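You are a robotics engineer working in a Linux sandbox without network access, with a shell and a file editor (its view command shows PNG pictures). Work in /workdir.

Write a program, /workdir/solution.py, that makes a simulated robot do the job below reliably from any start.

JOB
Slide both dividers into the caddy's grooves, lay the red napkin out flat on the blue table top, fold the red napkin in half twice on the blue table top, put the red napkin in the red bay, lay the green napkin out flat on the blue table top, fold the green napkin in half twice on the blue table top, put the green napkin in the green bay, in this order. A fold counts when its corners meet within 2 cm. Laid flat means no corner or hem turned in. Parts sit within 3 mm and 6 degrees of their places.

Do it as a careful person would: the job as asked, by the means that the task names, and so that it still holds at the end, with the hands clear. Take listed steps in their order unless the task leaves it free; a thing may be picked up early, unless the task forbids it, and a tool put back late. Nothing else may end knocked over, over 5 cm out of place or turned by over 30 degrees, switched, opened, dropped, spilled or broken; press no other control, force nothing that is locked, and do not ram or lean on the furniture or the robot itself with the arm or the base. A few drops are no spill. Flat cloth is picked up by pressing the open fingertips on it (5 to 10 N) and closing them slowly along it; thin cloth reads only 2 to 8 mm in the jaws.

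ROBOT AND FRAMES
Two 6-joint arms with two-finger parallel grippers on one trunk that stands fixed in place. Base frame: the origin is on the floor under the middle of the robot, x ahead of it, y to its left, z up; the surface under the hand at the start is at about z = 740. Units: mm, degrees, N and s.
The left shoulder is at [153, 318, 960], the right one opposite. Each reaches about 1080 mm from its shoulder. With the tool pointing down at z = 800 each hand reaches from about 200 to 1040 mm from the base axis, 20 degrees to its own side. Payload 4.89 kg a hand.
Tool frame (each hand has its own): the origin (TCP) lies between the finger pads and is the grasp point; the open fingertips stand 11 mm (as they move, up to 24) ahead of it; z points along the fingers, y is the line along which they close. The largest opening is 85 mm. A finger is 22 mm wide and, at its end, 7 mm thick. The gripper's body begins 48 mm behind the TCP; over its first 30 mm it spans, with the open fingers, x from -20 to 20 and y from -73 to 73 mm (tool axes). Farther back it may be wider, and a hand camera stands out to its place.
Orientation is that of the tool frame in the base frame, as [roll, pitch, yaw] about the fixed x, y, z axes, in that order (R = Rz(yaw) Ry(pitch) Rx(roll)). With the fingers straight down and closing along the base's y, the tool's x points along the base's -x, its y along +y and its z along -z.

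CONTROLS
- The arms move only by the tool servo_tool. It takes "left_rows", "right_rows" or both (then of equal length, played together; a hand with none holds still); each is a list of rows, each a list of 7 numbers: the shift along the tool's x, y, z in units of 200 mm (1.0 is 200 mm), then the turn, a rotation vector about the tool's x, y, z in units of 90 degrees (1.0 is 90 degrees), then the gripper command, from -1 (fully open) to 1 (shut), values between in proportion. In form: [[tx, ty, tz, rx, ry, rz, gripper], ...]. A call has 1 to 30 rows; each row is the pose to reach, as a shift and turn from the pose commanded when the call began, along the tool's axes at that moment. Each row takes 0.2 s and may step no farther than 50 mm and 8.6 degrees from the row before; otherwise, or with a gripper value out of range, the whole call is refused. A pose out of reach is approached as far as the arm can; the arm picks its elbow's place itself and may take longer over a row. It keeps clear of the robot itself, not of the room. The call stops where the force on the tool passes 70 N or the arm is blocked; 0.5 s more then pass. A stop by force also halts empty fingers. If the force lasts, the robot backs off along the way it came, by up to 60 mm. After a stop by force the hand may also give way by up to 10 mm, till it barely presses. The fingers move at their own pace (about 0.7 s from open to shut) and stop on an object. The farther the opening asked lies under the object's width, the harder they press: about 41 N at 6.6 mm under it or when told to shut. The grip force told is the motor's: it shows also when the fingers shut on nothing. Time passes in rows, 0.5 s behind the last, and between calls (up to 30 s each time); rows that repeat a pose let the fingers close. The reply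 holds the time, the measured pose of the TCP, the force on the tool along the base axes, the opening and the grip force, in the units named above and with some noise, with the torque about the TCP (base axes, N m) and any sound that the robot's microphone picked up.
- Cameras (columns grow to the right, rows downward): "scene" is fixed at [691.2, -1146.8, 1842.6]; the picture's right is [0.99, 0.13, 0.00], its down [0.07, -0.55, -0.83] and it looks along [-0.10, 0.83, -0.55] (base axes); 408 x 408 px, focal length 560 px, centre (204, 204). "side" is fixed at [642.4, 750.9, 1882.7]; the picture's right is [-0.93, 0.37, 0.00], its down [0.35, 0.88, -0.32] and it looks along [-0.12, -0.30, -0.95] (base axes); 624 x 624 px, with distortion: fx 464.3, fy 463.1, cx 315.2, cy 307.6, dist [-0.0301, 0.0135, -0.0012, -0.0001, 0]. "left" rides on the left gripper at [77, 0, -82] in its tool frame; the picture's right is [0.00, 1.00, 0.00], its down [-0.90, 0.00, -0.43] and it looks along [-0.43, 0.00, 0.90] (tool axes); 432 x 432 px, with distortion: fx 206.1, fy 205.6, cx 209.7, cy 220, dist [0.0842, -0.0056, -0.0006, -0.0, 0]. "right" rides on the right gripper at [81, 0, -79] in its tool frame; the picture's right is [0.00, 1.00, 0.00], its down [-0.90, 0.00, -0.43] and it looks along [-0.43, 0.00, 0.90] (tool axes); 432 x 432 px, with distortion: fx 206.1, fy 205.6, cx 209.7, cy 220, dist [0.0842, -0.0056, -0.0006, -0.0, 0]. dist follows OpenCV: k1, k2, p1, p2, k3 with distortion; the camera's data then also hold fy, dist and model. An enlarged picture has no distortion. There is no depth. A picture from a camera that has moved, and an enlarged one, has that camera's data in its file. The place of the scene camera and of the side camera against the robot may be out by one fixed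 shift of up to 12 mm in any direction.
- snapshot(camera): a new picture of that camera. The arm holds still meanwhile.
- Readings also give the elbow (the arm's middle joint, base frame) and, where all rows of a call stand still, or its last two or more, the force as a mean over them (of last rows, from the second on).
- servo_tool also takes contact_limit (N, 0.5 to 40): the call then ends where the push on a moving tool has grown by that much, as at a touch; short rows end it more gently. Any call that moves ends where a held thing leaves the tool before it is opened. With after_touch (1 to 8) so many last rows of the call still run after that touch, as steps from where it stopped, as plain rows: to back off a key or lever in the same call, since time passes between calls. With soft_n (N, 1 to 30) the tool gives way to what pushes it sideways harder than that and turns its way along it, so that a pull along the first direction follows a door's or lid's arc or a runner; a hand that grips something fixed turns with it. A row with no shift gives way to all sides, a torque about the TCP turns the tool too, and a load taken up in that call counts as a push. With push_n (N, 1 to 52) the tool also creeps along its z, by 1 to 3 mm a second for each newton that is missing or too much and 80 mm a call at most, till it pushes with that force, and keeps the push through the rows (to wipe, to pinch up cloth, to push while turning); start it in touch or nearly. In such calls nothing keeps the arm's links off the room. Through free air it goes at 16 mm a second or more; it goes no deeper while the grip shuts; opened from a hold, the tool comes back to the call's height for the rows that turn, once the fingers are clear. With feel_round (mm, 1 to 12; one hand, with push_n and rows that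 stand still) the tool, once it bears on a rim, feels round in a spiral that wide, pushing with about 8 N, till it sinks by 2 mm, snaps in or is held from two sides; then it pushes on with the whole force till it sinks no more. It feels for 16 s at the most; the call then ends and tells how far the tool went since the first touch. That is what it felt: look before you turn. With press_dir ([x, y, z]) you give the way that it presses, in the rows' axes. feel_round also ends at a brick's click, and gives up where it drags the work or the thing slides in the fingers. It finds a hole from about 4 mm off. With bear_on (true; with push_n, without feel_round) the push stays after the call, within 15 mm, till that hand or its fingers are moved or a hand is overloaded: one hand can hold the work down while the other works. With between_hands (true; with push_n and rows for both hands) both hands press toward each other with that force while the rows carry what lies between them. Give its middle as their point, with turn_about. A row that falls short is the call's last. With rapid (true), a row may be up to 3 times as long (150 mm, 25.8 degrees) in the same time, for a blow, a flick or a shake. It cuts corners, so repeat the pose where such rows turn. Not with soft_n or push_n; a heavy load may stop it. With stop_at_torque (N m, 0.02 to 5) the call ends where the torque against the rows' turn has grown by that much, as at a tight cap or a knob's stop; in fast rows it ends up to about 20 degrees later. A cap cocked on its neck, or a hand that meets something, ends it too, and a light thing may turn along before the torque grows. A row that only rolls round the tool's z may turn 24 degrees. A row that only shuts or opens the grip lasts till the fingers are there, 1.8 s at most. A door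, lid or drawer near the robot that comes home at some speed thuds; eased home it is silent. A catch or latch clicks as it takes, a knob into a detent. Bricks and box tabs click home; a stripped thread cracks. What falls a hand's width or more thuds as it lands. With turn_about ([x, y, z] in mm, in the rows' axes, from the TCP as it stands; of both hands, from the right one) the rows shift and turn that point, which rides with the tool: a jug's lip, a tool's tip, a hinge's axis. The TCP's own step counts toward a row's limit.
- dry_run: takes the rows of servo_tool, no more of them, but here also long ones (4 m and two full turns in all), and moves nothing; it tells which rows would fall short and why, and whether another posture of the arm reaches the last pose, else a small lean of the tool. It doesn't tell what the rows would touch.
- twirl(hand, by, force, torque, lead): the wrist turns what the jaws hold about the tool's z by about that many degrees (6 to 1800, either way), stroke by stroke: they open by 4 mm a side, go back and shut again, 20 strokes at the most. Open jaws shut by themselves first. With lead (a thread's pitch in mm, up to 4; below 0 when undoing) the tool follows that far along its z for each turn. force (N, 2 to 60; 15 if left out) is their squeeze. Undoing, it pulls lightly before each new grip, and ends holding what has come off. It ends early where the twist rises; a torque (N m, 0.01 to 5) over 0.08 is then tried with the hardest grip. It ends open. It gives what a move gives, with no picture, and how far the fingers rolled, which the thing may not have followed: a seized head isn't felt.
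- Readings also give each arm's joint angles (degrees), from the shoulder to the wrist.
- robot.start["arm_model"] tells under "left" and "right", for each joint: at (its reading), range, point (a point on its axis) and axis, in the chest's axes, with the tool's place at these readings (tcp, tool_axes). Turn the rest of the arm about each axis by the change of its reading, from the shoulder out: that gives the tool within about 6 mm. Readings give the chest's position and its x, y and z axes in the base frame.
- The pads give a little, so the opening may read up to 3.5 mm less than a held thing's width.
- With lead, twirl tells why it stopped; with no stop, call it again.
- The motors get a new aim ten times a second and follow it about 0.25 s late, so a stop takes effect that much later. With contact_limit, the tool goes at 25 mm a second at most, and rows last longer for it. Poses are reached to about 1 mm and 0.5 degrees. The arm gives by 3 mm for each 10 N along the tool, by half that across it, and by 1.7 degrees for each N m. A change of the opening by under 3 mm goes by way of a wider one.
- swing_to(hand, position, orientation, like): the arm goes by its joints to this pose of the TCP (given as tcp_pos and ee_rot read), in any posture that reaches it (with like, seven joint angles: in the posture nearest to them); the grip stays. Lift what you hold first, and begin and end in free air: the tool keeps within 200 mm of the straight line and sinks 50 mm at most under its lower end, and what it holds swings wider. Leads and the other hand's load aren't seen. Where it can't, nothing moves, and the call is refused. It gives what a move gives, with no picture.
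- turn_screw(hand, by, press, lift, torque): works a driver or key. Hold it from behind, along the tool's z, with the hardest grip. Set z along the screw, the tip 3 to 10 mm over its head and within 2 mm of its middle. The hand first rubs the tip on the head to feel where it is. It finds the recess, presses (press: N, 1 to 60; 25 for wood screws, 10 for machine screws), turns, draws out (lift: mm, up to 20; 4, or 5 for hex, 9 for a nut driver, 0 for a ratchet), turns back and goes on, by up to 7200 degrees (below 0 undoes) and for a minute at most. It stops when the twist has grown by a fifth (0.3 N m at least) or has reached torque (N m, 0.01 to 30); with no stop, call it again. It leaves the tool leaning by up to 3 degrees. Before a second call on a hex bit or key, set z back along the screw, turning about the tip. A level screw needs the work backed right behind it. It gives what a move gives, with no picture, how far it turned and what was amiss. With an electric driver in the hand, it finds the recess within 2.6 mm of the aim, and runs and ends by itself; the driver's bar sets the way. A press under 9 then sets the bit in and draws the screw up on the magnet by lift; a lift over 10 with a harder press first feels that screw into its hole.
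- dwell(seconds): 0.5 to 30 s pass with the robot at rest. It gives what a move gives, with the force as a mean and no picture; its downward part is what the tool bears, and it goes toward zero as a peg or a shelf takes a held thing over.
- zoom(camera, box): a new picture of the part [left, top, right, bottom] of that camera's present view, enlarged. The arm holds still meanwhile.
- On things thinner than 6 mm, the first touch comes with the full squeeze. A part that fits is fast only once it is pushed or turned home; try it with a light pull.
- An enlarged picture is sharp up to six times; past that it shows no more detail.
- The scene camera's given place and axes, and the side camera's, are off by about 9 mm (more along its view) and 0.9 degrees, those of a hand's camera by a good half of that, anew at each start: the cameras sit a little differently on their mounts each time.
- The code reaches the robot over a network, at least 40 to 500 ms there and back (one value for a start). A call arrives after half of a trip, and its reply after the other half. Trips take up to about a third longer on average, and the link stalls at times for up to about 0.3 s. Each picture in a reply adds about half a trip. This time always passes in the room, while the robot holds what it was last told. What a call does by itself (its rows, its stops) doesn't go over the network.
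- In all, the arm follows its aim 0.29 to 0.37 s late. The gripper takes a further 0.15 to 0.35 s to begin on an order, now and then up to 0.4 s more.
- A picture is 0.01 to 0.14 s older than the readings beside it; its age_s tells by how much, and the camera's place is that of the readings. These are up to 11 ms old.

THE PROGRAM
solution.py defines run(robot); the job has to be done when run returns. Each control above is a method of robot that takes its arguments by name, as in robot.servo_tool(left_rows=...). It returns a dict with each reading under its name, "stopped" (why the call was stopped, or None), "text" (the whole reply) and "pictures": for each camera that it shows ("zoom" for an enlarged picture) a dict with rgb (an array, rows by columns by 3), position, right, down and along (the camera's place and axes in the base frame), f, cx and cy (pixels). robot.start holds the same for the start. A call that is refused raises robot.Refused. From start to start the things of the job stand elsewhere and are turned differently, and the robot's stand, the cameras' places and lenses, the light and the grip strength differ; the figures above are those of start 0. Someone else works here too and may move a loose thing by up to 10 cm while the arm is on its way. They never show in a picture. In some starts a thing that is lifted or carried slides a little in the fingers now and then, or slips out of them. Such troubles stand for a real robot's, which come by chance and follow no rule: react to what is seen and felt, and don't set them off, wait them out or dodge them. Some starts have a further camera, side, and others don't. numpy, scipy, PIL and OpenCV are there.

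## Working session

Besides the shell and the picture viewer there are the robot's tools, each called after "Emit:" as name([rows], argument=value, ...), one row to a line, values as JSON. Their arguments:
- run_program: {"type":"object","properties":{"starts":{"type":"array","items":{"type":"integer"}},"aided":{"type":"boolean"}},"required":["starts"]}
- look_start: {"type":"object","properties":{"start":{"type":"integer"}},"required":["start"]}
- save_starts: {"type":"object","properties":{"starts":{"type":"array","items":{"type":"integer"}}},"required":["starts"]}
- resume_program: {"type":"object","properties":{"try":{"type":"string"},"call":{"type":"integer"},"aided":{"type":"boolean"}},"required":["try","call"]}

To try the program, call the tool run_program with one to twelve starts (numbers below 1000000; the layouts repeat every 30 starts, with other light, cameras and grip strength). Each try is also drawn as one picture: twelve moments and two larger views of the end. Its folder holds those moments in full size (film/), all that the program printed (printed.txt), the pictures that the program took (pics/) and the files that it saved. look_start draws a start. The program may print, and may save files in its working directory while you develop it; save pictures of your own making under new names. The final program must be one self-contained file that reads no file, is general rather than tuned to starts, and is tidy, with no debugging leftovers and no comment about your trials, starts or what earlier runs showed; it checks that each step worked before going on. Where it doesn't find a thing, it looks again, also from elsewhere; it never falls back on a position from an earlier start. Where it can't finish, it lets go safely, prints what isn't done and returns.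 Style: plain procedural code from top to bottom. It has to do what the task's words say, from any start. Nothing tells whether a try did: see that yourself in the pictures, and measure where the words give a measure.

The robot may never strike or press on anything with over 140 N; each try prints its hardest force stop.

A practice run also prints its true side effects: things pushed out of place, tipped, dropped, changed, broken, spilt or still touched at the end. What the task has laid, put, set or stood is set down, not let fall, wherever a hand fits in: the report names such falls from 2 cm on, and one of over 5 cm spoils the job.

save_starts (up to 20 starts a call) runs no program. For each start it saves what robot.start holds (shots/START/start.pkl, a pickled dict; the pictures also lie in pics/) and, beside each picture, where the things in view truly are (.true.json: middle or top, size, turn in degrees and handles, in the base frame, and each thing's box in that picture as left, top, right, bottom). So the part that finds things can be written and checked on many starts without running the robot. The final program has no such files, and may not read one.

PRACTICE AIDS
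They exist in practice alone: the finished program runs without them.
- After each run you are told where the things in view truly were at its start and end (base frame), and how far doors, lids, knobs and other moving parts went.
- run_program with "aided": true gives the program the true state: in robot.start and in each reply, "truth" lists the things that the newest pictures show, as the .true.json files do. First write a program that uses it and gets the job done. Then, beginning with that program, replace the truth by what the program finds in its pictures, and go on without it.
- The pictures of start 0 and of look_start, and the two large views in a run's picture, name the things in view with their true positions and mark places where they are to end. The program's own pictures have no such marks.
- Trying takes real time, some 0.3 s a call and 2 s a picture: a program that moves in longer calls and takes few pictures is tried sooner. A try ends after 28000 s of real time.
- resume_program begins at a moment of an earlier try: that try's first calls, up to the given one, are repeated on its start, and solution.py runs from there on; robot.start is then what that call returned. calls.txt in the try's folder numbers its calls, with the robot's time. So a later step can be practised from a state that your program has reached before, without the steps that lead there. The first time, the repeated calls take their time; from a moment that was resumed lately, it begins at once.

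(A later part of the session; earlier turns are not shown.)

```bash
cd /workdir; cat src/a_motion.py src/b_camera.py src/d_table.py
```

```text
import cv2
import numpy as np
from scipy import ndimage, optimize
from scipy.spatial.transform import Rotation

HANDS = ('left', 'right')
SHOULDER = {'left': np.array([60.0, 420.0, 960.0]), 'right': np.array([60.0, -420.0, 960.0])}
TIP = 24.0  # the shut fingertips stand this far ahead of the TCP

world = {}  # the robot, its last reply and what has been measured
aim = {}    # per hand: fingertip x, y, z, yaw, lean along x, lean along y, opening
told = {}   # per hand: the tool pose last commanded


# ---------------------------------------------------------------- geometry

def vec(*parts):
    return np.hstack(parts).astype(float)


def norm(v):
    return np.linalg.norm(v, axis=-1)


def unit(v):
    return np.asarray(v, float) / norm(v)


def cross(a, b):
    return a[..., 0] * b[..., 1] - a[..., 1] * b[..., 0]


def heading(v):
    return np.degrees(np.arctan2(v[1], v[0]))


def towards(angle):
    return vec(np.cos(np.radians(angle)), np.sin(np.radians(angle)))


def wrap(angle, low=-180, period=360):
    return (angle - low) % period + low


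# ---------------------------------------------------------------- moving

def reading(hand, name):
    return world['reply'][f'{hand}_{name}']


def measured_pose(hand):
    turn = Rotation.from_euler('xyz', reading(hand, 'ee_rot'), degrees=True)
    return vec(reading(hand, 'tcp_pos')), turn.as_matrix()


def tip_rise(opening):
    """How far open fingertips stand behind shut ones."""
    return TIP + 32.6 - np.sqrt(57.15 ** 2 - (opening / 2 - 4.9) ** 2)


def leaning(lean):
    return Rotation.from_rotvec([lean[1], -lean[0], 0], degrees=True)


def wrist_middle(hand, place):
    """The yaw at which the wrist is in the middle of its range, with the hand at this place."""
    out = place - SHOULDER[hand][:2]
    return heading(out) + np.degrees(np.arcsin(127 / norm(out))) * (1 if hand == 'left' else -1)


def wrist_yaw(hand, place, yaw):
    """The yaw, or the nearest to it, that the wrist can take at this place."""
    middle = wrist_middle(hand, place)
    return middle + np.clip(wrap(yaw - middle), -163, 163)


def tool_pose(hand, goal):
    """The TCP pose for an aim. The hand leans outward where it would not reach upright."""
    out = goal[:2] - SHOULDER[hand][:2]
    tilts = np.radians(np.arange(0, 35, 0.25))
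    ahead = np.sqrt(out @ out - 127 ** 2) - 266 * np.sin(tilts) - 100 * np.cos(tilts)
    above = goal[2] + 266 * np.cos(tilts) - 100 * np.sin(tilts) - SHOULDER[hand][2]
    need = np.degrees(tilts[np.argmax(vec(np.hypot(ahead, above)[:-1], 0) < 810)])
    lean = goal[4:6] + (unit(out) * max(0, need - goal[4:6] @ unit(out)) if need else 0)
    yaw = np.clip(goal[3], *(wrist_middle(hand, goal[:2]) + vec(-166, 166)))
    axes = (leaning(lean) * Rotation.from_euler('z', yaw, degrees=True)).as_matrix() * [-1, 1, -1]
    return goal[:3] - axes[:, 2] * TIP, axes


def take_stock(hand):
    """Make the aim what the arm really does."""
    told[hand] = place, axes = measured_pose(hand)
    fingers = axes[:, 2]
    lean = fingers[:2] / max(norm(fingers[:2]), 1e-9) * np.degrees(np.arccos(min(1, -fingers[2])))
    upright = leaning(lean).inv().apply(axes[:, 1])
    joints = reading(hand, 'joint angles')
    wound = (joints[6] - joints[0]) * (1 if hand == 'left' else -1)
    opening = aim[hand][6] if hand in aim else min(85, reading(hand, 'gripper_width'))
    aim[hand] = vec(place + fingers * TIP, wrap(heading(upright) - 90, wound - 180), lean, opening)


def play(paths, **options):
    """Run the hands through lists of aims. Returns why they ended early, or None."""
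    for first in range(0, len(next(iter(paths.values()))), 30):
        rows = {}
        for hand, path in paths.items():
            start, start_axes = told[hand]
            rows[hand + '_rows'] = []
            for aim[hand] in path[first:first + 30]:
                told[hand] = place, axes = tool_pose(hand, aim[hand])
                turn = Rotation.from_matrix(start_axes.T @ axes).as_rotvec(degrees=True)
                grip = np.clip(1 - 2 * aim[hand][6] / 85, -1, 1)
                rows[hand + '_rows'].append(vec(start_axes.T @ (place - start) / 200, turn / 90, grip).tolist())
        world['reply'] = world['robot'].servo_tool(**rows, **options)
        short = 'out of reach' in world['reply']['text']
        if world['reply']['stopped'] or short:
            for hand in paths:
                take_stock(hand)
            return world['reply']['stopped'] or 'out of reach'
    return None


def to(at=None, z=None, yaw=None, lean=None, opening=None, by=None):
    """A waypoint; what is left out stays as it is."""
    return dict(at=at, z=z, yaw=yaw, lean=lean, opening=opening, by=by)


def reached(start, waypoint):
    goal = start.copy()
    for key, part in (('at', slice(0, 2)), ('z', 2), ('yaw', 3), ('lean', slice(4, 6)), ('opening', 6)):
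        if waypoint[key] is not None:
            goal[part] = waypoint[key]
    if waypoint['by'] is not None:
        goal[:3] += waypoint['by']
    return goal


def rows_allowed(hand, path):
    poses = [tool_pose(hand, goal) for goal in path]
    return all(norm(a[0] - b[0]) < 47 and Rotation.from_matrix(a[1].T @ b[1]).magnitude() < np.radians(7.8)
               for a, b in zip(poses, poses[1:]))


def move(ways, step=45, **options):
    """Move the hands together through their waypoints, by at most step mm a row."""
    paths = {hand: [aim[hand]] for hand in ways}
    for k in range(max(map(len, ways.values()))):
        legs = {hand: (paths[hand][-1], reached(paths[hand][-1], way[k] if k < len(way) else to()))
                for hand, way in ways.items()}
        count = max(1, *(int(np.ceil(norm(b[:3] - a[:3]) / step - 1e-6)) for a, b in legs.values()))
        while not all(rows_allowed(hand, np.linspace(a, b, count + 1)) for hand, (a, b) in legs.items()):
            count += 1
        for hand, (a, b) in legs.items():
            paths[hand] += list(np.linspace(a, b, count + 1)[1:])
    return play({hand: path[1:] for hand, path in paths.items()}, **options)


def go(hand, *waypoints, **options):
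    return move({hand: waypoints}, **options)


def go_all(hands, *waypoints, **options):
    return move({hand: waypoints for hand in hands}, **options)


def settle(*hands, within=0.4):
    """Take out the small difference between the aims and the measured poses."""
    goals = {hand: [aim[hand]] for hand in hands}
    for _ in range(4):
        for hand in hands:
            take_stock(hand)
        errors = [norm(aim[hand][:3] - goals[hand][0][:3]) for hand in hands]
        if max(errors) < within:
            aim.update({hand: goals[hand][0] for hand in hands})
            return
        play(goals)


# ---------------------------------------------------------------- cameras

def project(picture, points):
    local = (np.asarray(points, float) - picture['position']) @ picture['axes']
    return local[..., :2] / np.maximum(local[..., 2:], 1e-3) * picture['f'] + picture['centre']


def corrected(picture, error):
    """The picture with its camera shifted and turned by the error of the mount."""
    return dict(picture, position=picture['position'] + picture['axes'] @ error[:3],
                axes=picture['axes'] @ Rotation.from_rotvec(error[3:], degrees=True).as_matrix())


def camera_data(shot):
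    return dict(rgb=np.ascontiguousarray(shot['rgb']), position=vec(shot['position']), f=shot['f'],
                axes=np.array([shot['right'], shot['down'], shot['along']], float).T, centre=vec(shot['cx'], shot['cy']) - 0.5)


def note_camera(hand, shot):
    """Keep the hand camera's data in the tool's frame."""
    place, axes = measured_pose(hand)
    camera = camera_data(shot)
    world['camera', hand] = dict(camera, position=axes.T @ (camera['position'] - place), axes=axes.T @ camera['axes'])
    world['error', hand] = np.zeros(6)


def photo(hand, points=None):
    """An enlarged picture of the hand camera that takes in these points, or else its whole view."""
    camera = world['camera', hand]
    width = len(camera['rgb'])
    box = [0, 0, width, width]
    place, axes = measured_pose(hand)
    if points is not None:
        pixels = np.clip(project(camera, (np.asarray(points) - place) @ axes), 0, width)
        half = np.clip(np.ptp(pixels, axis=0).max() / 2 + 4, 30, width / 2)
        middle = np.clip((pixels.min(0) + pixels.max(0)) / 2, half, width - half)
        box = [int(v) for v in vec(middle - half, middle + half)]
    shot = world['robot'].zoom(camera=hand, box=box)['pictures']['zoom']
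    picture = corrected(camera_data(shot), world['error', hand])
    picture['fingers'] = project(picture, place + axes @ vec(15, 0, TIP - tip_rise(aim[hand][6])))[1]
    return picture


def square(centre, size, z):
    return [vec(vec(centre) + size / 2 * vec(i, j), z) for i in (-1, 1) for j in (-1, 1)]


def on_plane(picture, pixels, z):
    """Where the rays through these pixels meet the level plane at height z."""
    flat = (np.asarray(pixels, float) - picture['centre']) / picture['f']
    rays = flat @ picture['axes'][:, :2].T + picture['axes'][:, 2]
    return picture['position'][:2] + rays[..., :2] * (z - picture['position'][2]) / rays[..., 2:]


def top_view(picture, low, high, z, step=1.0):
    """The picture redrawn from straight above on the plane at height z; rows run along x."""
    x, y = np.meshgrid(np.arange(low[0], high[0], step), np.arange(low[1], high[1], step), indexing='ij')
    pixels = project(picture, np.stack([x, y, np.full(x.shape, z)], -1)).astype(np.float32)
    rgb = cv2.remap(picture['rgb'].astype(np.float32), pixels[..., 0], pixels[..., 1], cv2.INTER_LINEAR,
                    borderMode=cv2.BORDER_REPLICATE)
    seen = ((pixels >= 0) & (pixels <= len(picture['rgb']) - 1)).all(-1)
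    return dict(rgb=rgb, seen=seen, origin=vec(low), step=step, places=np.stack([x, y], -1), pixels=pixels)


def sample(view, layer, points):
    index = (np.asarray(points) - view['origin']) / view['step']
    return ndimage.map_coordinates(layer, [index[..., 0], index[..., 1]], order=1, mode='nearest')


def largest(mask):
    labels, count = ndimage.label(mask)
    return labels == 1 + np.argmax(np.bincount(labels.ravel(), minlength=2)[1:]) if count else mask


def outline(mask):
    """The outer border of a mask as (column, row) pairs."""
    borders = cv2.findContours(mask.astype(np.uint8), cv2.RETR_EXTERNAL, cv2.CHAIN_APPROX_NONE)[0]
    return max(borders, key=len)[:, 0].astype(float)


# ---------------------------------------------------------------- the table

AREA = vec(250, -250), vec(1000, 950)  # what is searched in front of the robot


def warmth(view):
    """About 0 on the blue table, 0.2 on white cloth and 0.4 on wood, whatever the camera's colour cast."""
    red, green, blue = np.moveaxis(cv2.GaussianBlur(view['rgb'], (0, 0), 0.6) + 3, -1, 0)
    warm = (red - blue) / (red + blue) + 0.15 * np.clip((red - 240) / 15, 0, 1)
    lit = view['seen'] & (green > 0.4 * np.median(green[view['seen']])) & (green < 1.35 * blue)
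    bluest = np.percentile(warm[lit], 10)
    return warm - np.median(warm[lit & (warm < bluest + 0.08)])


def on_table(places, margin=0):
    return ((places > world['table'][0] + margin) & (places < world['table'][1] - margin)).all(-1)


def park(hand):
    side = 1 if hand == 'left' else -1
    go(hand, to(z=max(aim[hand][2], world['z'] + 130), lean=(0, 0)))
    go(hand, to((440, 130 + 480 * side), world['z'] + 320, 0, (0, 0)))


def survey(attempt=0):
    """A top view of the whole table with the left camera. Notes its edges and the caddy, and returns it, or None."""
    if aim['right'][1] > -300:
        park('right')
    place = vec(520, 350) + [(0, 0), (-30, -110), (-30, 110)][attempt % 3]
    go('left', to(z=max(aim['left'][2], world['z'] + 260)), to(place, world['z'] + 480, 0, (0, 0), 85))
    picture = photo('left')
    view = top_view(picture, *AREA, world['z'], 3.0)
    view['picture'] = picture
    view['bare'] = largest(ndimage.binary_opening((warmth(view) < 0.09) & view['seen'], iterations=2))
    if view['bare'].sum() * view['step'] ** 2 < 100000:
        return None
    world['table'] = np.percentile(view['places'][view['bare']], [0.1, 99.9], axis=0)
    caddy = spot_caddy(view)
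    if 'caddy' not in world and caddy is not None:
        world['caddy'] = caddy
    return view


def find_bearings():
    """Measure the table, the caddy and both hand cameras."""
    world['z'] = 740.0
    for attempt in range(3):
        world.pop('caddy', None)
        if survey(attempt) is not None and 'caddy' in world and calibrate('left'):
            park('left')
            done = calibrate('right')
            park('right')
            if done and check_caddy():
                world['empty caddy'] = caddy_view()
                return True
    return False
```

```bash
cd /workdir; cat src/f_cloth.py; cat brief.py st.py seq.py; cat mock.py; cat /tmp/t.py
```

```text
# ---------------------------------------------------------------- seeing a napkin

NAPKIN, CHECK = 300, 11.5  # the side of a napkin and of one of its checks


def cloth_view(picture, colour, low, high, step=1.0):
    """A top view of the table with the mask and the outline of one napkin, or None if it is not there."""
    view = top_view(picture, low, high, world['z'] + 1, step)
    view['seen'] &= (view['pixels'][..., 1] < picture['fingers']) & on_table(view['places'], 2)
    view['seen'] &= cv2.remap(caddy_pixels(picture, 3), view['pixels'], None, cv2.INTER_NEAREST) == 0
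    tint = felt_colour(view['rgb'], colour) * view['seen']
    dyed = ndimage.binary_opening(tint > 0.2, np.ones((int(4 / step), int(4 / step))))
    if dyed.sum() * step ** 2 < 500:
        return None
    mask = ((warmth(view) > 0.09) | (tint > 0.25)) & (tint > -0.25) & view['seen']
    mask &= ndimage.distance_transform_edt(~dyed) * step < 19
    mask = ndimage.binary_opening(ndimage.binary_fill_holes(ndimage.binary_closing(mask)))
    view['picture'] = picture
    view['mask'] = mask = largest(mask)
    view['ink'] = -np.log(view['rgb'][..., 1 if colour == 'red' else 0] + 10)
    view['area'] = mask.sum() * step ** 2 / NAPKIN ** 2
    view['middle'] = view['places'][mask].mean(0)
    border = ndimage.gaussian_filter1d(outline(mask)[:, ::-1] * step + view['origin'], 1 / step, axis=0, mode='wrap')
    run = vec(0, np.cumsum(norm(np.diff(border, axis=0))))
    view['outline'] = np.stack([np.interp(np.arange(0, run[-1]), run, border[:, k]) for k in (0, 1)], 1)
    return view


def look(hand, colour, centre, size, yaw=0):
    """Look at a square of the table from above."""
    height = max(size / 1.1, 240)
    place = vec(centre) + (77 - 0.19 * height) * towards(yaw)
    go(hand, to(z=max(aim[hand][2], world['z'] + 100)), to(place, world['z'] + height - 106, yaw, (0, 0), 85))
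    picture = photo(hand, square(centre, size, world['z']))
    return cloth_view(picture, colour, vec(centre) - size * 0.6, vec(centre) + size * 0.6)


def height_of(pictures, points):
    """How high the cloth lies over these points of the table, by matching its checks in two pictures."""
    heights, matches = np.arange(0, 20, 0.5), []
    greys = [cv2.GaussianBlur(picture['rgb'].astype(np.float32).mean(-1), (0, 0), 1) for picture in pictures]
    for height in heights:
        places = np.column_stack([points, np.full(len(points), world['z'] + height)])
        shades = [ndimage.map_coordinates(grey, project(picture, places).T[::-1], order=1) for grey, picture in zip(greys, pictures)]
        matches.append(np.corrcoef(shades)[0, 1])
    return heights[np.argmax(matches)]


def fit_line(points):
    middle = points.mean(0)
    direction = np.linalg.svd(points - middle, full_matrices=False)[2][0]
    return middle, direction * np.sign(direction @ (points[-1] - points[0]))


def meeting_point(view, index, steps):
    """Where the outline's two straight stretches on either side of a point would meet, and their two directions."""
    border = view['outline']
    (p, one), (q, other) = (fit_line(border[(index + way * steps) % len(border)]) for way in (1, -1))
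    if abs(cross(one, other)) < 0.75:
        return None, None
    return p + one * cross(q - p, other) / cross(one, other), np.array([one, other])


def hem_corner(view, near):
    """The corner that two long hems make about the point near, and by how much the cloth ends short of it."""
    tip, hems = meeting_point(view, np.argmin(norm(view['outline'] - near)), np.arange(38, 88))
    if tip is None:
        return None
    return dict(tip=tip, inward=heading(hems.sum(0)), short=norm(view['outline'] - tip).min(), skew=abs(hems[0] @ hems[1]))


def runs_true(view, corner, along, inside):
    """Whether the checks run the way of a corner's hems at a place this far along its right and its left hem."""
    hems = towards(corner['inward'] - 45), towards(corner['inward'] + 45)
    offsets = view['places'][view['mask']] - (corner['tip'] + along * hems[0] + inside * hems[1])
    weights = np.exp(-(norm(offsets) / 10) ** 2 / 2) + 1e-12
    ink = view['ink'][view['mask']] - np.average(view['ink'][view['mask']], weights=weights)
    waves = [np.average(ink * np.exp(1j * np.pi / CHECK * offsets @ hem), weights=weights) for hem in hems]
    view['share'] = 2 * norm(np.abs(waves)) ** 2 / np.average(ink ** 2, weights=weights)
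    return 2 * norm(np.abs(waves)) ** 2 > 0.5 * np.average(ink ** 2, weights=weights)


def sharp_bends(view, reach):
    """The points at which the outline, taken this far to either side, bends outward the most."""
    border = view['outline']
    before, after = np.roll(border, reach, 0) - border, np.roll(border, -reach, 0) - border
    sense = np.sign(cross(border, np.roll(border, -1, 0)).sum())
    angles = np.degrees(np.arctan2(cross(after, before) * sense, (before * after).sum(1))) % 360
    return np.flatnonzero((angles == ndimage.minimum_filter1d(angles, reach + 3, mode='wrap')) & (angles < 130))


def sound_pairs(view):
    """The pairs of neighbouring corners that lie spread out, each as left and right when at the far side."""
    corners = [hem_corner(view, view['outline'][index]) for index in sharp_bends(view, 70)]
    corners = [corner for corner in corners if corner and corner['short'] < 22 and corner['skew'] < 0.33 and runs_true(view, corner, 38, 38)]
    for sharp in find_corners(view):
        for corner in corners:
            if sharp['score'] > 0.75 and norm(sharp['tip'] - corner['tip']) < 16:
                corner.update(tip=sharp['tip'], short=0)
    return [(left, right) for left in corners for right in corners
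            if 265 < norm(left['tip'] - right['tip']) < 325
            and abs(wrap(heading(right['tip'] - left['tip']) - 45 - left['inward'])) < 20
            and abs(wrap(heading(left['tip'] - right['tip']) + 45 - right['inward'])) < 20]


def hem_lengths(view, corner):
    """How far the outline runs straight on from a corner, on its right and on its left."""
    lengths = []
    for turn in (-45, 45):
        offsets = view['outline'] - corner['tip']
        index = np.argmin(norm(offsets - 12 * towards(corner['inward'] + turn)))
        way = np.sign(norm(offsets[(index + 5) % len(offsets)]) - norm(offsets[index - 5]))
        run = offsets[(index + int(way or 1) * np.arange(280)) % len(offsets)]
        bent = [abs(cross(unit(run[k] - run[0]), run[:k] - run[0])).max() > 2 + k / 60 for k in range(10, 280, 3)]
        lengths.append(norm(run[10 + 3 * np.argmax(bent + [True]) - 3]))
    return vec(lengths)


def match_checks(view, tip, hems):
    """How well the three by three checks at a tip match those at a napkin's corner."""
    first, second = np.meshgrid(*[(np.arange(12) + 0.5) / 4] * 2, indexing='ij')
    matches = []
    for sizes in np.dstack(np.meshgrid(*[CHECK * vec(0.78, 0.89, 1, 1.1)] * 2)).reshape(-1, 2, 1):
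        ink = sample(view, view['ink'], tip + np.dstack([first, second]) @ (hems * sizes))
        for odd in ((0, 0), (0, 1), (1, 0), (1, 1)):
            pattern = (first.astype(int) + odd[0]) % 2 + (second.astype(int) + odd[1]) % 2
            matches.append(np.corrcoef(ink.ravel(), pattern.ravel())[0, 1])
    return max(matches)


def find_corners(view):
    """The napkin's own corners that lie free on the table, the surest first."""
    corners = []
    for index in sharp_bends(view, 12):
        fits = []
        for reach in (16, 30):
            tip, hems = meeting_point(view, index, np.arange(3, reach))
            if tip is not None and norm(tip - view['outline'][index]) < 6:
                fits.append(dict(tip=tip, inward=heading(hems.sum(0)), score=match_checks(view, tip, hems)))
        corners += sorted(fits, key=lambda fit: -fit['score'])[:1]
    return sorted((corner for corner in corners if corner['score'] > 0.6), key=lambda corner: -corner['score'])


def fit_box(view, axis):
    """The napkin's outline as a box: its middle, its heading near axis, and its sizes along and across that."""
    axis = wrap(cv2.minAreaRect(view['outline'].astype(np.float32))[2], axis - 45, 90)
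    axes = np.array([towards(axis), towards(axis + 90)])
    low, high = np.percentile(view['outline'] @ axes.T, [10, 90], axis=0)
    return (low + high) / 2 @ axes, axis, high - low


def stripe_waves(view):
    """Per axis of a spread napkin's box, the stripes as a complex wave; its phase tells how far they are shifted."""
    middle, axis, _ = view['box']
    inside = view['mask'] * 1.0
    level = ndimage.gaussian_filter(view['ink'] * inside, 12) / (ndimage.gaussian_filter(inside, 12) + 1e-6)
    carriers = [np.exp(-1j * np.pi / CHECK * (view['places'] - middle) @ towards(axis + turn)) for turn in (0, 90)]
    return [ndimage.gaussian_filter((view['ink'] - level) * inside * carrier, 10) for carrier in carriers]


def rumple(view):
    """By what share the checks of a spread napkin are squeezed or skewed, at each place."""
    slopes = [np.angle(np.roll(wave, -1, k) / (wave + 1e-9)) * CHECK / np.pi for wave in stripe_waves(view) for k in (0, 1)]
    return norm(np.dstack(slopes)) * ndimage.binary_erosion(view['mask'], iterations=12)


def midline(view):
    """The two ends of the line between the checks that parts a flat napkin in half, the left one first."""
    middle, axis, sizes = view['box']
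    along, across = towards(axis), towards(axis + 90)
    ahead, aside = (view['outline'] - middle) @ along, (view['outline'] - middle) @ across
    hems, inward = view['outline'][abs(aside) < 100], np.outer(-np.sign(ahead[abs(aside) < 100]), along)
    darker = (sample(view, view['ink'], hems + 7 * inward) - sample(view, view['ink'], hems + 18 * inward)) @ inward @ along
    wave, ends = stripe_waves(view)[0], []
    for side in (1, -1):
        hem = middle + np.median(aside[(abs(ahead) < 20) & (side * aside > 0)]) * across
        phase = np.angle(sample(view, wave, [hem - 20 * side * across])[0] * np.sign(darker) * -1j)
        ends.append(hem - phase * CHECK / np.pi * along)
    return ends


import sys,re,glob,numpy as np
starts=sys.argv[2:] or sorted((int(d.split('start')[1]) for d in glob.glob(f'/workdir/runs/{sys.argv[1]}_start*')))
for s in starts:
    on=False; out=[]
    L=open(f'/workdir/runs/{sys.argv[1]}_start{s}/log.txt').read().split('\n')
    for i,l in enumerate(L):
        if l.startswith('VARIANT'): on=True; out.append(f'\n#{s}'+re.findall(r"'colour': '(\w)",l)[0]); continue
        if not on: continue
        m=re.match(r'(\d+) \[\d+\] (.*)',l)
        if 'STOP' in l: out.append('STOP:'+('slip' if 'left the tool' in l else 'force' if 'force on' in l else 'reach '+''.join((re.findall(r'(\w+) hand out.*?\(row \d+: ([^(;]*)',l)+[('?',)])[0])[:30] if 'reach' in l else l[:60]))
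        st=re.match(r'STATE \d+ (strip|packet|bay) (\[\[.*\]\]) ([\d.]+)',l)
        if st:
            c=np.array(eval(st[2])); d=np.sort(np.linalg.norm(c[:,None]-c,axis=2)[np.triu_indices(4,1)])
            out.append('<%d,%d>'%(d[0],d[1]) if st[1]=='strip' else '<<%d>>'%d[-1])
        if not m: continue
        t=m[2]
        if t.startswith('VIEW'):
            n=t.split()[1]
            if 'corner' not in n: out.append(('\n     ' if 'heap' in n and not out[-1].startswith('\n') else '')+n[:7]+(f'@{m[1]}' if 'heap' in n or 'strip' in n else '')+':'+t.split()[2].lstrip('0'))
        elif t.startswith('corner'): out.append('c%s'%(round(float(re.findall(r"'short': ([\d.]+)",t)[0])) if 'short' in t else 'None'))
        elif t.startswith('uncurl'): out.append('U'+t.split()[1])
        elif t.startswith('rubbed'): out.append('R')
        elif t.startswith('note'): out.append(t[5:])
        elif t.startswith('shut'):
            w=[x.split(', ')[2] for x in re.findall(r'\((.*?)\)',t)]
            if float(w[0])<15: out.append('p'+'/'.join(w))
        elif t.startswith('put down'): out.append('PUT')
    print(' '.join(out)[1:])
import sys,re,glob,numpy as np
starts=sys.argv[2:] or sorted((int(d.split('start')[1]) for d in glob.glob(f'/workdir/runs/{sys.argv[1]}_start*')))
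for s in starts:
    for l in open(f'/workdir/runs/{sys.argv[1]}_start{s}/log.txt'):
        if l.startswith('VARIANT'): v=eval(l[8:]); head=f"#{s}{v['colour'][0]} "+str({k:v[k] for k in v if k not in('cap','tries','colour','tri','grab')})
        m=re.match(r'STATE (\d+) (.*?) (\[\[.*\]\]) ([\d.]+) ([\d.]+) (.*)',l)
        if m:
            if head: print(head); head=None
            c=np.array(eval(m[3])); c[:,2]-=741
            print('  %-8s'%m[2], ' '.join('%3d,%3d,%-3d'%tuple(p) for p in c), m[4] if float(m[4])<200 else '', m[6])
"""seq.py cols half px run:start:names ... : chosen VIEW moments"""
import sys; A=sys.argv[:]; sys.argv=['x']; __name__='m'; exec(open('/workdir/views.py').read())
ims=[]
for a in A[4:]:
    run,s,names=a.split(':')
    for n in names.split(','): ims+=[draw(f,int(A[2]),int(A[3])) for f in sorted(glob.glob(f'/workdir/runs/{run}_start{s}/*{n}*.pkl'))]
save('a.png',tile(ims,int(A[1])))
"""Kinematic mock: runs solution.py's motion code with a drawn planar scene; reports row limits and reach."""
import sys, os, pickle, numpy as np, cv2
from scipy.spatial.transform import Rotation as R
sys.path.insert(0, '/workdir'); import kin
class Mock:
    class Refused(Exception): pass
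    def __init__(s):
        s.start = pickle.load(open('/workdir/shots/0/start.pkl', 'rb')); s.t = 0; s.pose = {}; s.q = {}; s.w = {}; s.held = 2.0; s.cam = {}; s.polys = []; s.bars = [(576, 360, -58, 0), (692, 323, -92, 0)]; s.ik = True
        for h in ('left', 'right'):
            s.pose[h] = (np.array(s.start[h+'_tcp_pos'], float), R.from_euler('xyz', s.start[h+'_ee_rot'], degrees=True).as_matrix()); s.q[h] = np.array(s.start[h+'_joint angles']); s.w[h] = 85
            p = s.start['pictures'][h]; P, A = s.pose[h]; s.cam[h] = (A.T@(np.array(p['position'])-P), A.T@np.array([p['right'], p['down'], p['along']]).T)
    def reply(s, stopped=None):
        r = dict(clock=s.t, text='', stopped=stopped, pictures={})
        for h, (P, A) in s.pose.items():
            r.update({h+'_tcp_pos': P.tolist(), h+'_ee_rot': R.from_matrix(A).as_euler('xyz', degrees=True).tolist(), h+'_force': [0, 0, 7], h+'_ft_torque': [0, 0, 0], h+'_gripper_width': max(s.w[h], s.held), h+'_grip_force': 41, h+'_joint angles': s.q[h].tolist()})
        return r
    def dwell(s, seconds): s.t += seconds; return s.reply()
    def servo_tool(s, left_rows=None, right_rows=None, **o):
        for h, rows in (('left', left_rows), ('right', right_rows)):
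            if not rows: continue
            assert len(rows) <= 30
            P0, A0 = s.pose[h]; bad = None
            for i, r in enumerate(rows):
                P = P0+A0@np.array(r[:3])*200; A = A0@R.from_rotvec(np.array(r[3:6])*90, degrees=True).as_matrix()
                assert np.linalg.norm(P-s.pose[h][0]) <= 50 and R.from_matrix(A.T@s.pose[h][1]).magnitude() <= np.radians(8.6), (h, i)
                s.pose[h] = P, A; s.w[h] = (1-r[6])*42.5
                if s.ik and (i % 3 == 0 or i == len(rows)-1):
                    s.q[h], e, pts = kin.ik(h, P, A, s.q[h])
                    if e > 3 or abs(s.q[h][6]) > 168: bad = (h, round(s.t), P.round(), s.q[h].round(), round(e, 1))
            if bad: print('REACH', *bad)
        if left_rows and right_rows: assert len(left_rows) == len(right_rows)
        s.t += 0.2*len(left_rows or right_rows)+0.8
        return s.reply()
    def zoom(s, camera, box):
        P, A = s.pose[camera]; C, B = P+A@s.cam[camera][0], A@s.cam[camera][1]; k = 432/(box[2]-box[0]); f = 206*k; cx, cy = (210-box[0])*k, (220-box[1])*k
        u, v = np.meshgrid(np.arange(432)+.5, np.arange(432)+.5); d = np.dstack([(u-cx)/f, (v-cy)/f, np.ones_like(u)])@B.T
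        def at(z): return C[:2]+d[..., :2]*(z-C[2])/d[..., 2:]
        im = np.full((432, 432, 3), (190, 130, 80), np.uint8); p = at(740)
        im[((p > (329, -92)) & (p < (887, 852))).all(-1)] = (110, 140, 165)
        p = at(746)-(589, 45); im[(abs(p) < (230, 108)).all(-1)] = (170, 120, 70)
        m = (abs(p[..., 0]) > 34.4) & (abs(p) < (217.7, 95.6)).all(-1); im[m & (p[..., 0] < 0)] = (190, 60, 55); im[m & (p[..., 0] > 0)] = (70, 130, 70)
        for x, y, a, lying in s.bars:
            p = (at(750 if lying else 792)-(x, y))@R.from_euler('z', a, degrees=True).as_matrix()[:2, :2]; im[(abs(p) < (99, 26 if lying else 5)).all(-1)] = (215, 170, 115)
        for x, y, a, sx, sy, col in s.polys:
            p = (at(741)-(x, y))@R.from_euler('z', a, degrees=True).as_matrix()[:2, :2]+(sx/2, sy/2); m = ((p > 0) & (p < (sx, sy))).all(-1); n = ((p//11.54) % 2).sum(-1).astype(int)
            im[m] = np.array({'red': [(235, 220, 205), (220, 175, 160), (190, 80, 70)], 'green': [(235, 225, 205), (180, 195, 165), (85, 135, 80)]}[col])[n[m]]
        s.t += 0.5
        return dict(pictures=dict(zoom=dict(rgb=cv2.GaussianBlur(im, (0, 0), .6), position=C, right=B[:, 0], down=B[:, 1], along=B[:, 2], f=f, cx=cx, cy=cy)))
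os.chdir('/tmp'); exec(open('/workdir/solution.py').read())
robot = Mock(); begin(robot)
exec(open('/workdir/mock.py').read())
print(find_bearings(), world['caddy'], world['table'], robot.t)
robot.bars=[]; robot.held=2
V.update(draw=110, smooth=58, lowest=(12,7,3))
for colour,poly in (('red',(490,680,-11,130,170)),('green',(740,660,8,130,170))):
    V['colour']=colour; robot.polys=[poly+(colour,)]; V['tri']=T3 if colour=='red' else T1
    view=find_napkin(colour); print(first_corner(view))
    _look=look
    def look(hand,colour,centre,size,yaw=0):
        if size!=320: robot.polys=[(500,330,0,130,130,colour)] if hand=='right' else [(V['tri'][-1][0]+20,345,45,250,250,colour)]
        return _look(hand,colour,centre,size,yaw)
    print(spread_out(colour,view), robot.t); look=_look
    robot.polys=[(552,367,3,300,300,colour)]; view=even_out(colour); print(bool(view))
    for c in box_corners(view,-45,45,135,-135):
        c['short']=12; v=look('left',colour,c['tip']+46*towards(c['inward']),240,wrist_yaw('left',c['tip'],c['inward'])); print('h',hem_height(v,c),end=' '); iron_out(c); stroke_down(c,10); uncurl(c,4)
    print(lay_again(*box_corners(view,-45,45),False), lay_again(*box_corners(view,-135,135),True))
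    robot.polys=[(478,367,-2,150,300,colour)]; view=fold_once(colour,view); print(bool(view),robot.t)
    robot.polys=[(452,720,1,300,150,colour)]; print(bool(turn_over(colour,view)), robot.t)
    robot.polys=[(520,720,1,160,150,colour)]; view=look('left',colour,(520,735),260); print(is_box(view,0,(150,150),25,25)); print(stow(colour,dict(view,corner=vec(595,790))))
```

```bash
cd /workdir; cat src/e_divider.py; sed -n 1,149p src/c_caddy.py
```

```text
# ---------------------------------------------------------------- the dividers

LENGTH, THICK, TALL = 198, 10, 52
GRIP_DEPTH = 26  # of the fingertips under a divider's top


def wood_view(picture, low, high, step, lying=False):
    """A top view at the height of a divider's upper face, with how much each place looks like wood on the table."""
    view = top_view(picture, low, high, world['z'] + (THICK if lying else TALL), step)
    usable = view['seen'] & (cv2.remap(caddy_pixels(picture, 2), view['pixels'], None, cv2.INTER_NEAREST) == 0)
    usable &= on_table(on_plane(picture, view['pixels'], world['z']), 6)
    wood = np.clip((warmth(view) - 0.05) / 0.27, 0, 1) * usable
    return dict(view, wood=wood.astype(np.float32), usable=usable * 1.0, width=TALL if lying else THICK)


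def spot_dividers(view, least=0.7):
    """Rough places of the dividers on the table, as x, y, heading."""
    half = int(LENGTH / 2 / view['step']) + 6
    offsets = np.dstack(np.mgrid[-half:half + 1, -half:half + 1]) * view['step']
    headings = np.arange(-180, 0, 2.0)
    scores = []
    for angle in headings:
        beside = abs(offsets @ towards(angle)) < LENGTH / 2
        aside = abs(offsets @ towards(angle + 90)) - view['width'] / 2
        core, flanks = beside & (aside < -1.5), beside & (aside > 17) & (aside < 25)
        kernel = core / core.sum() - 0.4 * flanks / flanks.sum()
        scores.append(cv2.filter2D(view['wood'], -1, kernel.astype(np.float32), borderType=cv2.BORDER_CONSTANT))
    best, turn = np.max(scores, 0), np.argmax(scores, 0)
    bars = []
    while best.max() > least and len(bars) < 3:
        index = np.unravel_index(np.argmax(best), best.shape)
        bars.append(vec(view['places'][index], wrap(headings[turn[index]], -160, 180)))
        offset = view['places'] - bars[-1][:2]
        best[(abs(cross(towards(bars[-1][2]), offset)) < 25) & (norm(offset) < 120)] = 0
    return bars


def bar_score(view, bar, rim):
    """How well the outline of a divider's upper face at x, y, heading parts wood from table."""
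    along, across = towards(bar[2]) * LENGTH / 2, towards(bar[2] + 90) * view['width'] / 2
    steps, score = np.linspace(-1, 1, 41)[:, None], 0
    for out, run in ((along, across * 0.6), (-along, across * 0.6), (across, along * 0.96), (-across, along * 0.96)):
        edge, depths = bar[:2] + out + steps * run, np.linspace(0.2, 1, 4)[:, None, None] * rim * unit(out)
        contrast = sample(view, view['wood'], edge - depths * min(1, 8 / rim)) - sample(view, view['wood'], edge + depths)
        score += (contrast * sample(view, view['usable'], edge + unit(out) * (rim + 2))).mean()
    return score / 4


def aim_at_divider(bar):
    """Hover over a divider and measure it until the hand is right above it. Returns its place and whether it lies."""
    for _ in range(5):
        go('left', to(bar[:2], world['z'] + 220, bar[2], (0, 0), 85))
        picture = photo('left', square(bar[:2], 250, world['z'] + TALL))
        for lying, least in ((True, 0.8), (False, 0.7)):
            bars = spot_dividers(wood_view(picture, bar[:2] - 150, bar[:2] + 150, 2.0, lying), least)
            bars = [other for other in bars if norm(other[:2] - bar[:2]) < (35 if lying else 130)]
            if bars:
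                break
        else:
            return None, False
        found = min(bars, key=lambda other: norm(other[:2] - bar[:2]))
        found[2] = wrap(found[2], bar[2] - 90, 180)
        view = wood_view(picture, found[:2] - 125, found[:2] + 125, 0.5, lying)
        for rim in (12, 5, 2.5):
            simplex = found + np.vstack([np.zeros(3), np.diag([1, 1, 0.4])]) * rim / 2
            found = optimize.minimize(lambda guess: -bar_score(view, guess, rim), found, method='Nelder-Mead',
                                      options=dict(initial_simplex=simplex, xatol=0.03, fatol=1e-4)).x
        if norm(found[:2] - bar[:2]) < 3 and abs(found[2] - bar[2]) < 2:
            return found, lying
        bar = vec(found[:2], wrap(found[2], -160, 180))
    return None, False


def holds(hand, width):
    return abs(reading(hand, 'gripper_width') - width) < 4


def grasp_divider(bar):
    """Grip the standing divider at its middle and lift it. Returns its middle along the hand's heading, or None."""
    top = world['z'] + TALL
    go('left', to(bar[:2], top + 12, bar[2], opening=32))
    if not go('left', to(z=top - GRIP_DEPTH), step=5, contact_limit=8):
        settle('left', within=0.7)
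        go('left', to(opening=0), to(), to())
        offset = (bar[:2] - measured_pose('left')[0][:2]) @ towards(bar[2])
        if holds('left', THICK) and not go('left', to(z=top + TALL + 14 - GRIP_DEPTH), step=25):
            return offset
    let_go('left')
    return None


def let_go(hand):
    """Open a hand round a divider and rise clear."""
    go(hand, to(opening=32), to(), to(), to(z=max(aim[hand][2], world['z'] + 150)))


def set_divider_down(hand, place, yaw):
    """Stand the held divider on the table."""
    go(hand, to(z=max(aim[hand][2], world['z'] + 2 * TALL + 14 - GRIP_DEPTH)), step=15)
    go(hand, to(place, yaw=yaw, lean=(0, 0)), to(z=world['z'] + TALL - GRIP_DEPTH + 25), step=30)
    if holds(hand, THICK):
        go(hand, to(z=world['z'] + TALL - GRIP_DEPTH - 12), step=4, contact_limit=12)
    let_go(hand)


def stand_up(bar, place):
    """Take a divider that lies on its side, pass it to the right hand and stand it at a place on the table."""
    go('left', to(bar[:2] - 45 * towards(bar[2]), world['z'] + 25, bar[2], opening=75))
    settle('left', within=0.7)
    if not go('left', to(z=world['z'] + 1.5 - tip_rise(TALL)), step=5, contact_limit=8):
        go('left', to(opening=0), to(), to())
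    if holds('left', TALL):
        go('left', to(z=world['z'] + 90), to((430, 280), world['z'] + 130, 0, (0, -45)), step=25)
    if holds('left', TALL):
        slant = np.sqrt(0.5)
        grip = aim['left'][:3] + (75, 7 * slant, 7 * slant)
        ready = grip + 70 * vec(0, -slant, slant)
        go('right', to(ready[:2] - (0, 120), ready[2] + 100, 180, (0, 45), 40), to(ready[:2], ready[2]))
        if holds('left', TALL) and not go('right', to(grip[:2], grip[2]), step=5, contact_limit=8):
            go('right', to(opening=0), to(), to())
        if holds('right', THICK):
            go('left', to(opening=80), to(), to(), to(by=(0, 70, 70)), to(by=(0, 150, 60), lean=(0, 0)))
            set_divider_down('right', place - (0, 30), 90)
        else:
            go('right', to(opening=40), to(), to(ready[:2], ready[2]))
        park('right')
    if holds('left', TALL):
        go('left', to(bar[:2] - 45 * towards(bar[2]), world['z'] + 90, bar[2], (0, 0)), to(z=world['z'] + 25), step=25)
        go('left', to(z=world['z'] - 5), step=4, contact_limit=6)
    go('left', to(opening=80), to(), to(), to(z=max(aim['left'][2], world['z'] + 150)))


def groove(colour):
    """The middle of the groove beside a bay and the hand's heading along it."""
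    caddy = world['caddy']
    return vec(caddy[:2] + towards(caddy[3]) * SIDE[colour] * GROOVE, wrap(caddy[3] - 90, -160, 180))


def slide_in(colour, offset):
    """Lower the held divider into a groove, feeling for it. Returns whether it went in."""
    seated = world['caddy'][2] + TALL - GRIP_DEPTH
    place = groove(colour)
    middle = place[:2] - offset * towards(place[2])
    if go('left', to(middle, seated + TALL + 14, place[2]), step=30):
        return False
    caddy = measure_caddy('left')
    trace('held check', caddy)
    if caddy is not None and caddy_shift(caddy) > 12:
        return False
    go('left', to(z=seated + WALL + 6), step=25)
    settle('left')
    free = vec(reading('left', 'ft_torque')[:2])
    stopped = go('left', to(z=seated + WALL - 7), step=3, contact_limit=4)
    twist = norm(vec(reading('left', 'ft_torque')[:2]) - free)
    trace('probe', bool(stopped), twist, reading('left', 'force'), aim['left'][2] - seated)
    if not holds('left', THICK):
        return False
    if stopped or twist > 0.12:
        spiral = [to(middle + 1.3 * turn * towards(360 * turn)) for turn in np.linspace(0.25, 2, 15)]
        go('left', to(by=(0, 0, -1.5)), *spiral, to(middle))
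    go('left', to(z=seated - 6), step=5, contact_limit=6)
    trace('down', aim['left'][2] - seated, reading('left', 'force'), reading('left', 'ft_torque'))
    return holds('left', THICK) and aim['left'][2] < seated + 11


def divider_sits(colour):
    """Press on the divider's top with the shut fingers; it must stand at the height of one that is home."""
    place, top = groove(colour), world['caddy'][2] + TALL
    home = False
    for shift in (0, 70, -70, 0):
        go('left', to(z=max(aim['left'][2], top + 45)), to(place[:2] + shift * towards(place[2]), top + 45, place[2], opening=0))
        go('left', to(z=top + (35 if shift else 20)))
        touched = go('left', to(z=top - 6), step=4, contact_limit=14 if shift else 8)
        trace('sits', colour, shift, bool(touched), aim['left'][2] - top)
        home = bool(touched) and not shift and abs(aim['left'][2] - top) < 2.5
        if home or not (touched or shift):
            break
    go('left', to(z=top + 120))
    return home


def caddy_view():
    """A top view of the caddy and its surroundings at the height of its walls, with how bright the wood in it is."""
    caddy = world['caddy']
    go('left', to(z=max(aim['left'][2], caddy[2] + 150)), to(caddy[:2] + (0, 30), caddy[2] + 290, -90, (0, 0), 85))
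    picture = photo('left')
    view = top_view(picture, caddy[:2] - (300, 170), caddy[:2] + 300, caddy[2] + WALL, 2.0)
    view['seen'] &= (view['pixels'][..., 1] < picture['fingers'] - 8) & on_table(view['places'], -20)
    wooden = (warmth(view) > 0.15) & (abs(felt_colour(view['rgb'], 'red')) < 0.25)
    view['wood'] = view['rgb'][..., 1] / np.median(view['rgb'][..., 1][view['seen']]) * wooden * view['seen']
    return view


def off_caddy(bar):
    """How far a divider is from the caddy."""
    return beyond_caddy(bar[:2] + np.outer(np.linspace(-0.5, 0.5, 21), LENGTH * towards(bar[2]))).min()


def stray_divider(home):
    """A divider that rests in or on the caddy but is not home. Returns its place and whether it lies."""
    view, empty = caddy_view(), world['empty caddy']
    before = ndimage.maximum_filter(empty['wood'] * (beyond_caddy(view['places']) < 10), 3)
    new = (view['wood'] > 1.1 * before) & empty['seen']
    for colour in home:
        offset = view['places'] - groove(colour)[:2]
        new &= (abs(cross(towards(groove(colour)[2]), offset)) > 10) | (norm(offset) > 105)
    wood = ndimage.binary_opening(new, np.ones((2, 2))).astype(np.float32)
    for lying in (True, False):
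        for bar in spot_dividers(dict(view, wood=wood, width=TALL if lying else THICK), 0.55):
            if off_caddy(bar) < 20:
                return bar, lying
    return None, False


def free_spot(view):
    """Where a divider can be stood on the table, across the robot's front."""
    room = ndimage.distance_transform_edt(view['bare']) * view['step']
    return max((vec(x, y) for x in range(410, 580, 20) for y in (300, 325, 350)),
               key=lambda place: sample(view, room, place + np.outer(np.linspace(-100, 100, 9), (0, 1))).min())


def clear_stray(bar, lying, place):
    """Feel for a stray divider's top, lift it off the caddy and set it down at a place on the table."""
    width, depth, floor = (TALL, 11, world['z'] + 1.5) if lying else (THICK, GRIP_DEPTH, world['z'] + 8)
    for shift in (0, -65, 65):
        point = bar[:2] + shift * towards(bar[2])
        go('left', to(z=max(aim['left'][2], world['z'] + 130)), to(point, world['z'] + 115, bar[2], (0, 0), 0))
        go('left', to(z=floor), step=4, contact_limit=3)
        top = aim['left'][2]
        trace('tap', top)
        if top < world['z'] + (THICK - 3 if lying else TALL - 3):
            continue
        go('left', to(z=world['z'] + 115), to(opening=width + 22), to(), to(z=top + 15))
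        go('left', to(z=max(top - depth, floor) - tip_rise(width)), step=4, contact_limit=6)
        go('left', to(opening=0), to(), to())
        trace('stray', bar, lying, top, aim['left'][2], reading('left', 'gripper_width'))
        if holds('left', width) and not go('left', to(z=world['z'] + 115), step=6, contact_limit=12):
            go('left', to(place + (0, shift), yaw=-90), to(z=world['z'] + 75), step=30)
            if holds('left', width):
                go('left', to(z=world['z'] - tip_rise(width)), step=4, contact_limit=10)
            go('left', to(opening=width + 22), to(), to(), to(z=world['z'] + 150))
            return
        go('left', to(opening=width + 22), to(), to())
    go('left', to(z=world['z'] + 130))


def fit_divider(colour, home):
    """Take a divider from the table and slide it into the groove beside a bay."""
    puzzled = False
    for attempt in range(12):
        view = survey(attempt) if check_caddy() else None
        trace('caddy', world['caddy'])
        if not view:
            continue
        bars = [bar for bar in spot_dividers(wood_view(view['picture'], *AREA, 3.0)) if off_caddy(bar) > 0]
        bar, lying = stray_divider(home) if puzzled or len(bars) + len(home) < 2 else (None, False)
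        if bar is not None:
            clear_stray(bar, lying, free_spot(view))
            continue
        if not bars:
            continue
        bar, lying = aim_at_divider(min(bars, key=lambda other: other[0]))
        puzzled = bar is None
        trace('divider', bar, lying)
        if lying:
            stand_up(bar, free_spot(view))
            continue
        offset = None if bar is None else grasp_divider(bar)
        if offset is None:
            continue
        if not slide_in(colour, offset) and holds('left', THICK):
            set_divider_down('left', bar[:2], bar[2])
            continue
        go('left', to(opening=24), to(), to())
        if off_caddy(vec(aim['left'][:2], aim['left'][3])) < -60 and divider_sits(colour):
            return True
    return False


# ---------------------------------------------------------------- the caddy

SIDE = {'red': -1, 'green': 1}
FELT = vec(34.4, 217.7, 95.6)  # from the caddy's middle to a felt's near edge, far edge and side edges
WALL = 39                # height of the walls over the felt
GROOVE = 22.5            # from the caddy's middle to that of a groove


def felt_colour(rgb, colour):
    """About 1 on felt of this colour, about 0 on wood and on the table."""
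    red, green, blue = np.moveaxis(cv2.GaussianBlur(rgb.astype(np.float32), (0, 0), 0.7) + 3, -1, 0)
    tint = (green * green - red * blue) / (green * green + red * blue)
    return (tint - np.median(tint[abs(tint) < 0.2])) * SIDE[colour] * 2


def felt_border(picture, colour, near):
    """Pixels on the border of the felt that lies about the point near."""
    strength = cv2.resize(felt_colour(picture['rgb'], colour), None, fx=3, fy=3, interpolation=cv2.INTER_CUBIC)
    within = np.zeros(strength.shape, np.uint8)
    cv2.fillPoly(within, [cv2.convexHull((project(picture, square(near[:2], 320, near[2])) * 3).astype(np.int32))], 1)
    level = 0.45
    for _ in range(2):
        mask = largest(cv2.morphologyEx((strength > level) * within, cv2.MORPH_OPEN, np.ones((9, 9))))
        if mask.sum() < 5000:
            return np.zeros((0, 2))
        level = np.median(strength[mask]) * 0.5
    border = (outline(mask)[::6] + 0.5) / 3 - 0.5
    return border[((border > 3) & (border < len(picture['rgb']) - 4)).all(1)]


def beyond_edges(points, colour, caddy):
    """How far points lie beyond each of the four edges of a felt; caddy is x, y, z, heading."""
    along, points = towards(caddy[3]) * SIDE[colour], points - caddy[:2]
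    ahead, aside = points @ along, cross(along, points)
    return np.stack([FELT[0] - ahead, ahead - FELT[1], aside - FELT[2], -aside - FELT[2]], -1)


def fit_felts(borders, caddy, free):
    """Fit the caddy to felt borders (picture, colour, pixels), and with free the camera's error too."""
    def beyond(values):
        return [beyond_edges(on_plane(corrected(picture, values[4:]), pixels, values[2]), colour, values)
                for picture, colour, pixels in borders]

    def misfit(changed):
        values[moving] = changed
        return np.vstack(beyond(values))[np.flatnonzero(clear), edge[clear]]

    values = vec(caddy, np.zeros(6))
    moving = [0, 1, 3]
    for scale in (20, 8, 3, 1, 0.4):
        edge = np.vstack(beyond(values)).argmax(1)
        eyes = [np.tile(beyond_edges(picture['position'][:2], colour, values), (len(pixels), 1))
                for picture, colour, pixels in borders]
        clear = (edge == 0) | (np.vstack(eyes)[np.arange(len(edge)), edge] < 0)
        fit = optimize.least_squares(misfit, values[moving], loss='cauchy', f_scale=scale, max_nfev=20)
        values[moving] = fit.x
        if free:
            moving = [0, 1, 3, *range(4, 10)]
    return values, np.median(abs(fit.fun))


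def bay_middle(caddy, colour):
    return vec(caddy[:2] + towards(caddy[3]) * SIDE[colour] * FELT[:2].mean(), caddy[2])


def caddy_shape(caddy, z, margin=0):
    """The corners of the caddy's outside at height z."""
    along, across = towards(caddy[3]) * (FELT[1] + 13 + margin), towards(caddy[3] + 90) * (FELT[2] + 13 + margin)
    return [vec(caddy[:2] + i * along + j * across, z) for i in (-1, 1) for j in (-1, 1)]


def beyond_caddy(points):
    """How far points lie outside the caddy."""
    along, points = towards(world['caddy'][3]), points - world['caddy'][:2]
    return np.maximum(abs(points @ along) - FELT[1], abs(cross(along, points)) - FELT[2]) - 13


def felt_borders(picture, caddy):
    return [(picture, colour, felt_border(picture, colour, bay_middle(caddy, colour))) for colour in SIDE]


def spot_caddy(view):
    """The caddy's rough place from its two felts, or None."""
    middles = []
    for colour in SIDE:
        mask = (felt_colour(view['rgb'], colour) > 0.5) & view['seen']
        mask = largest(ndimage.binary_opening(mask, iterations=int(20 / view['step'])))
        if mask.sum() * view['step'] ** 2 < 8000:
            return None
        middles.append(view['places'][mask].mean(0))
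    return vec((middles[0] + middles[1]) / 2, world['z'] + 6, heading(middles[1] - middles[0]))


def calibrate(hand):
    """Measure how the hand's camera sits on its mount, from views of the caddy with the hand turned and leaned."""
    caddy, side = world['caddy'], -1 if hand == 'left' else 1
    borders = []
    for yaw, lean, shift in ((0, (15, 0), 90), (-90, (0, 0), 60), (0, (0, 0), -100), (90, (0, 15), -120), (90, (0, 0), 110)):
        lean = vec(lean) * (1, side)
        middle = caddy[:2] + shift * towards(wrap(caddy[3], -90, 180)) + 50 * towards(yaw * side)
        place = vec(middle, caddy[2]) + leaning(lean).apply([0, 0, 270])
        go(hand, to(place[:2], place[2], yaw * side, lean, 85))
        borders += felt_borders(photo(hand, square(caddy[:2], 380, caddy[2])), caddy)
    if sum(len(pixels) > 50 for _, _, pixels in borders) < 7:
        return False
    values, misfit = fit_felts(borders, caddy, free=True)
    if misfit > 0.5 or norm(values[4:7]) > 35:
        return False
    world['caddy'] = values[:4]
    world['error', hand] = world['error', hand] + values[4:]
    return True


def measure_caddy(hand):
    """The caddy's place as seen from where the hand is, or None if it is not made out."""
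    caddy = world['caddy']
    borders = felt_borders(photo(hand, square(caddy[:2], 330, caddy[2])), caddy)
    if min(len(pixels) for _, _, pixels in borders) < 50:
        return None
    values, misfit = fit_felts(borders, caddy, free=False)
    return values[:4] if misfit < 0.8 else None


def caddy_shift(caddy):
    return norm(caddy[:2] - world['caddy'][:2]) + 2 * abs(caddy[3] - world['caddy'][3])


def check_caddy():
    """Measure the caddy with the left camera right above its middle. Returns whether it was made out."""
    for height in (190, 240, 300, 190):
        caddy = world['caddy']
        go('left', to(z=max(aim['left'][2], caddy[2] + 150)),
           to(caddy[:2], caddy[2] + height, wrap(caddy[3] - 90, -160, 180), (0, 0), 85))
        caddy = measure_caddy('left')
        if caddy is not None:
            shift, world['caddy'] = caddy_shift(caddy), caddy
            if shift < 8:
                return True
    return False


def caddy_pixels(picture, margin):
    """Where the caddy shows in a picture."""
    mask = np.zeros(picture['rgb'].shape[:2], np.uint8)
    corners = [caddy_shape(world['caddy'], world['z'] + z, margin) for z in (0, 6 + WALL)]
    cv2.fillPoly(mask, [cv2.convexHull(project(picture, np.vstack(corners)).astype(np.int32))], 1)
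    return mask
```

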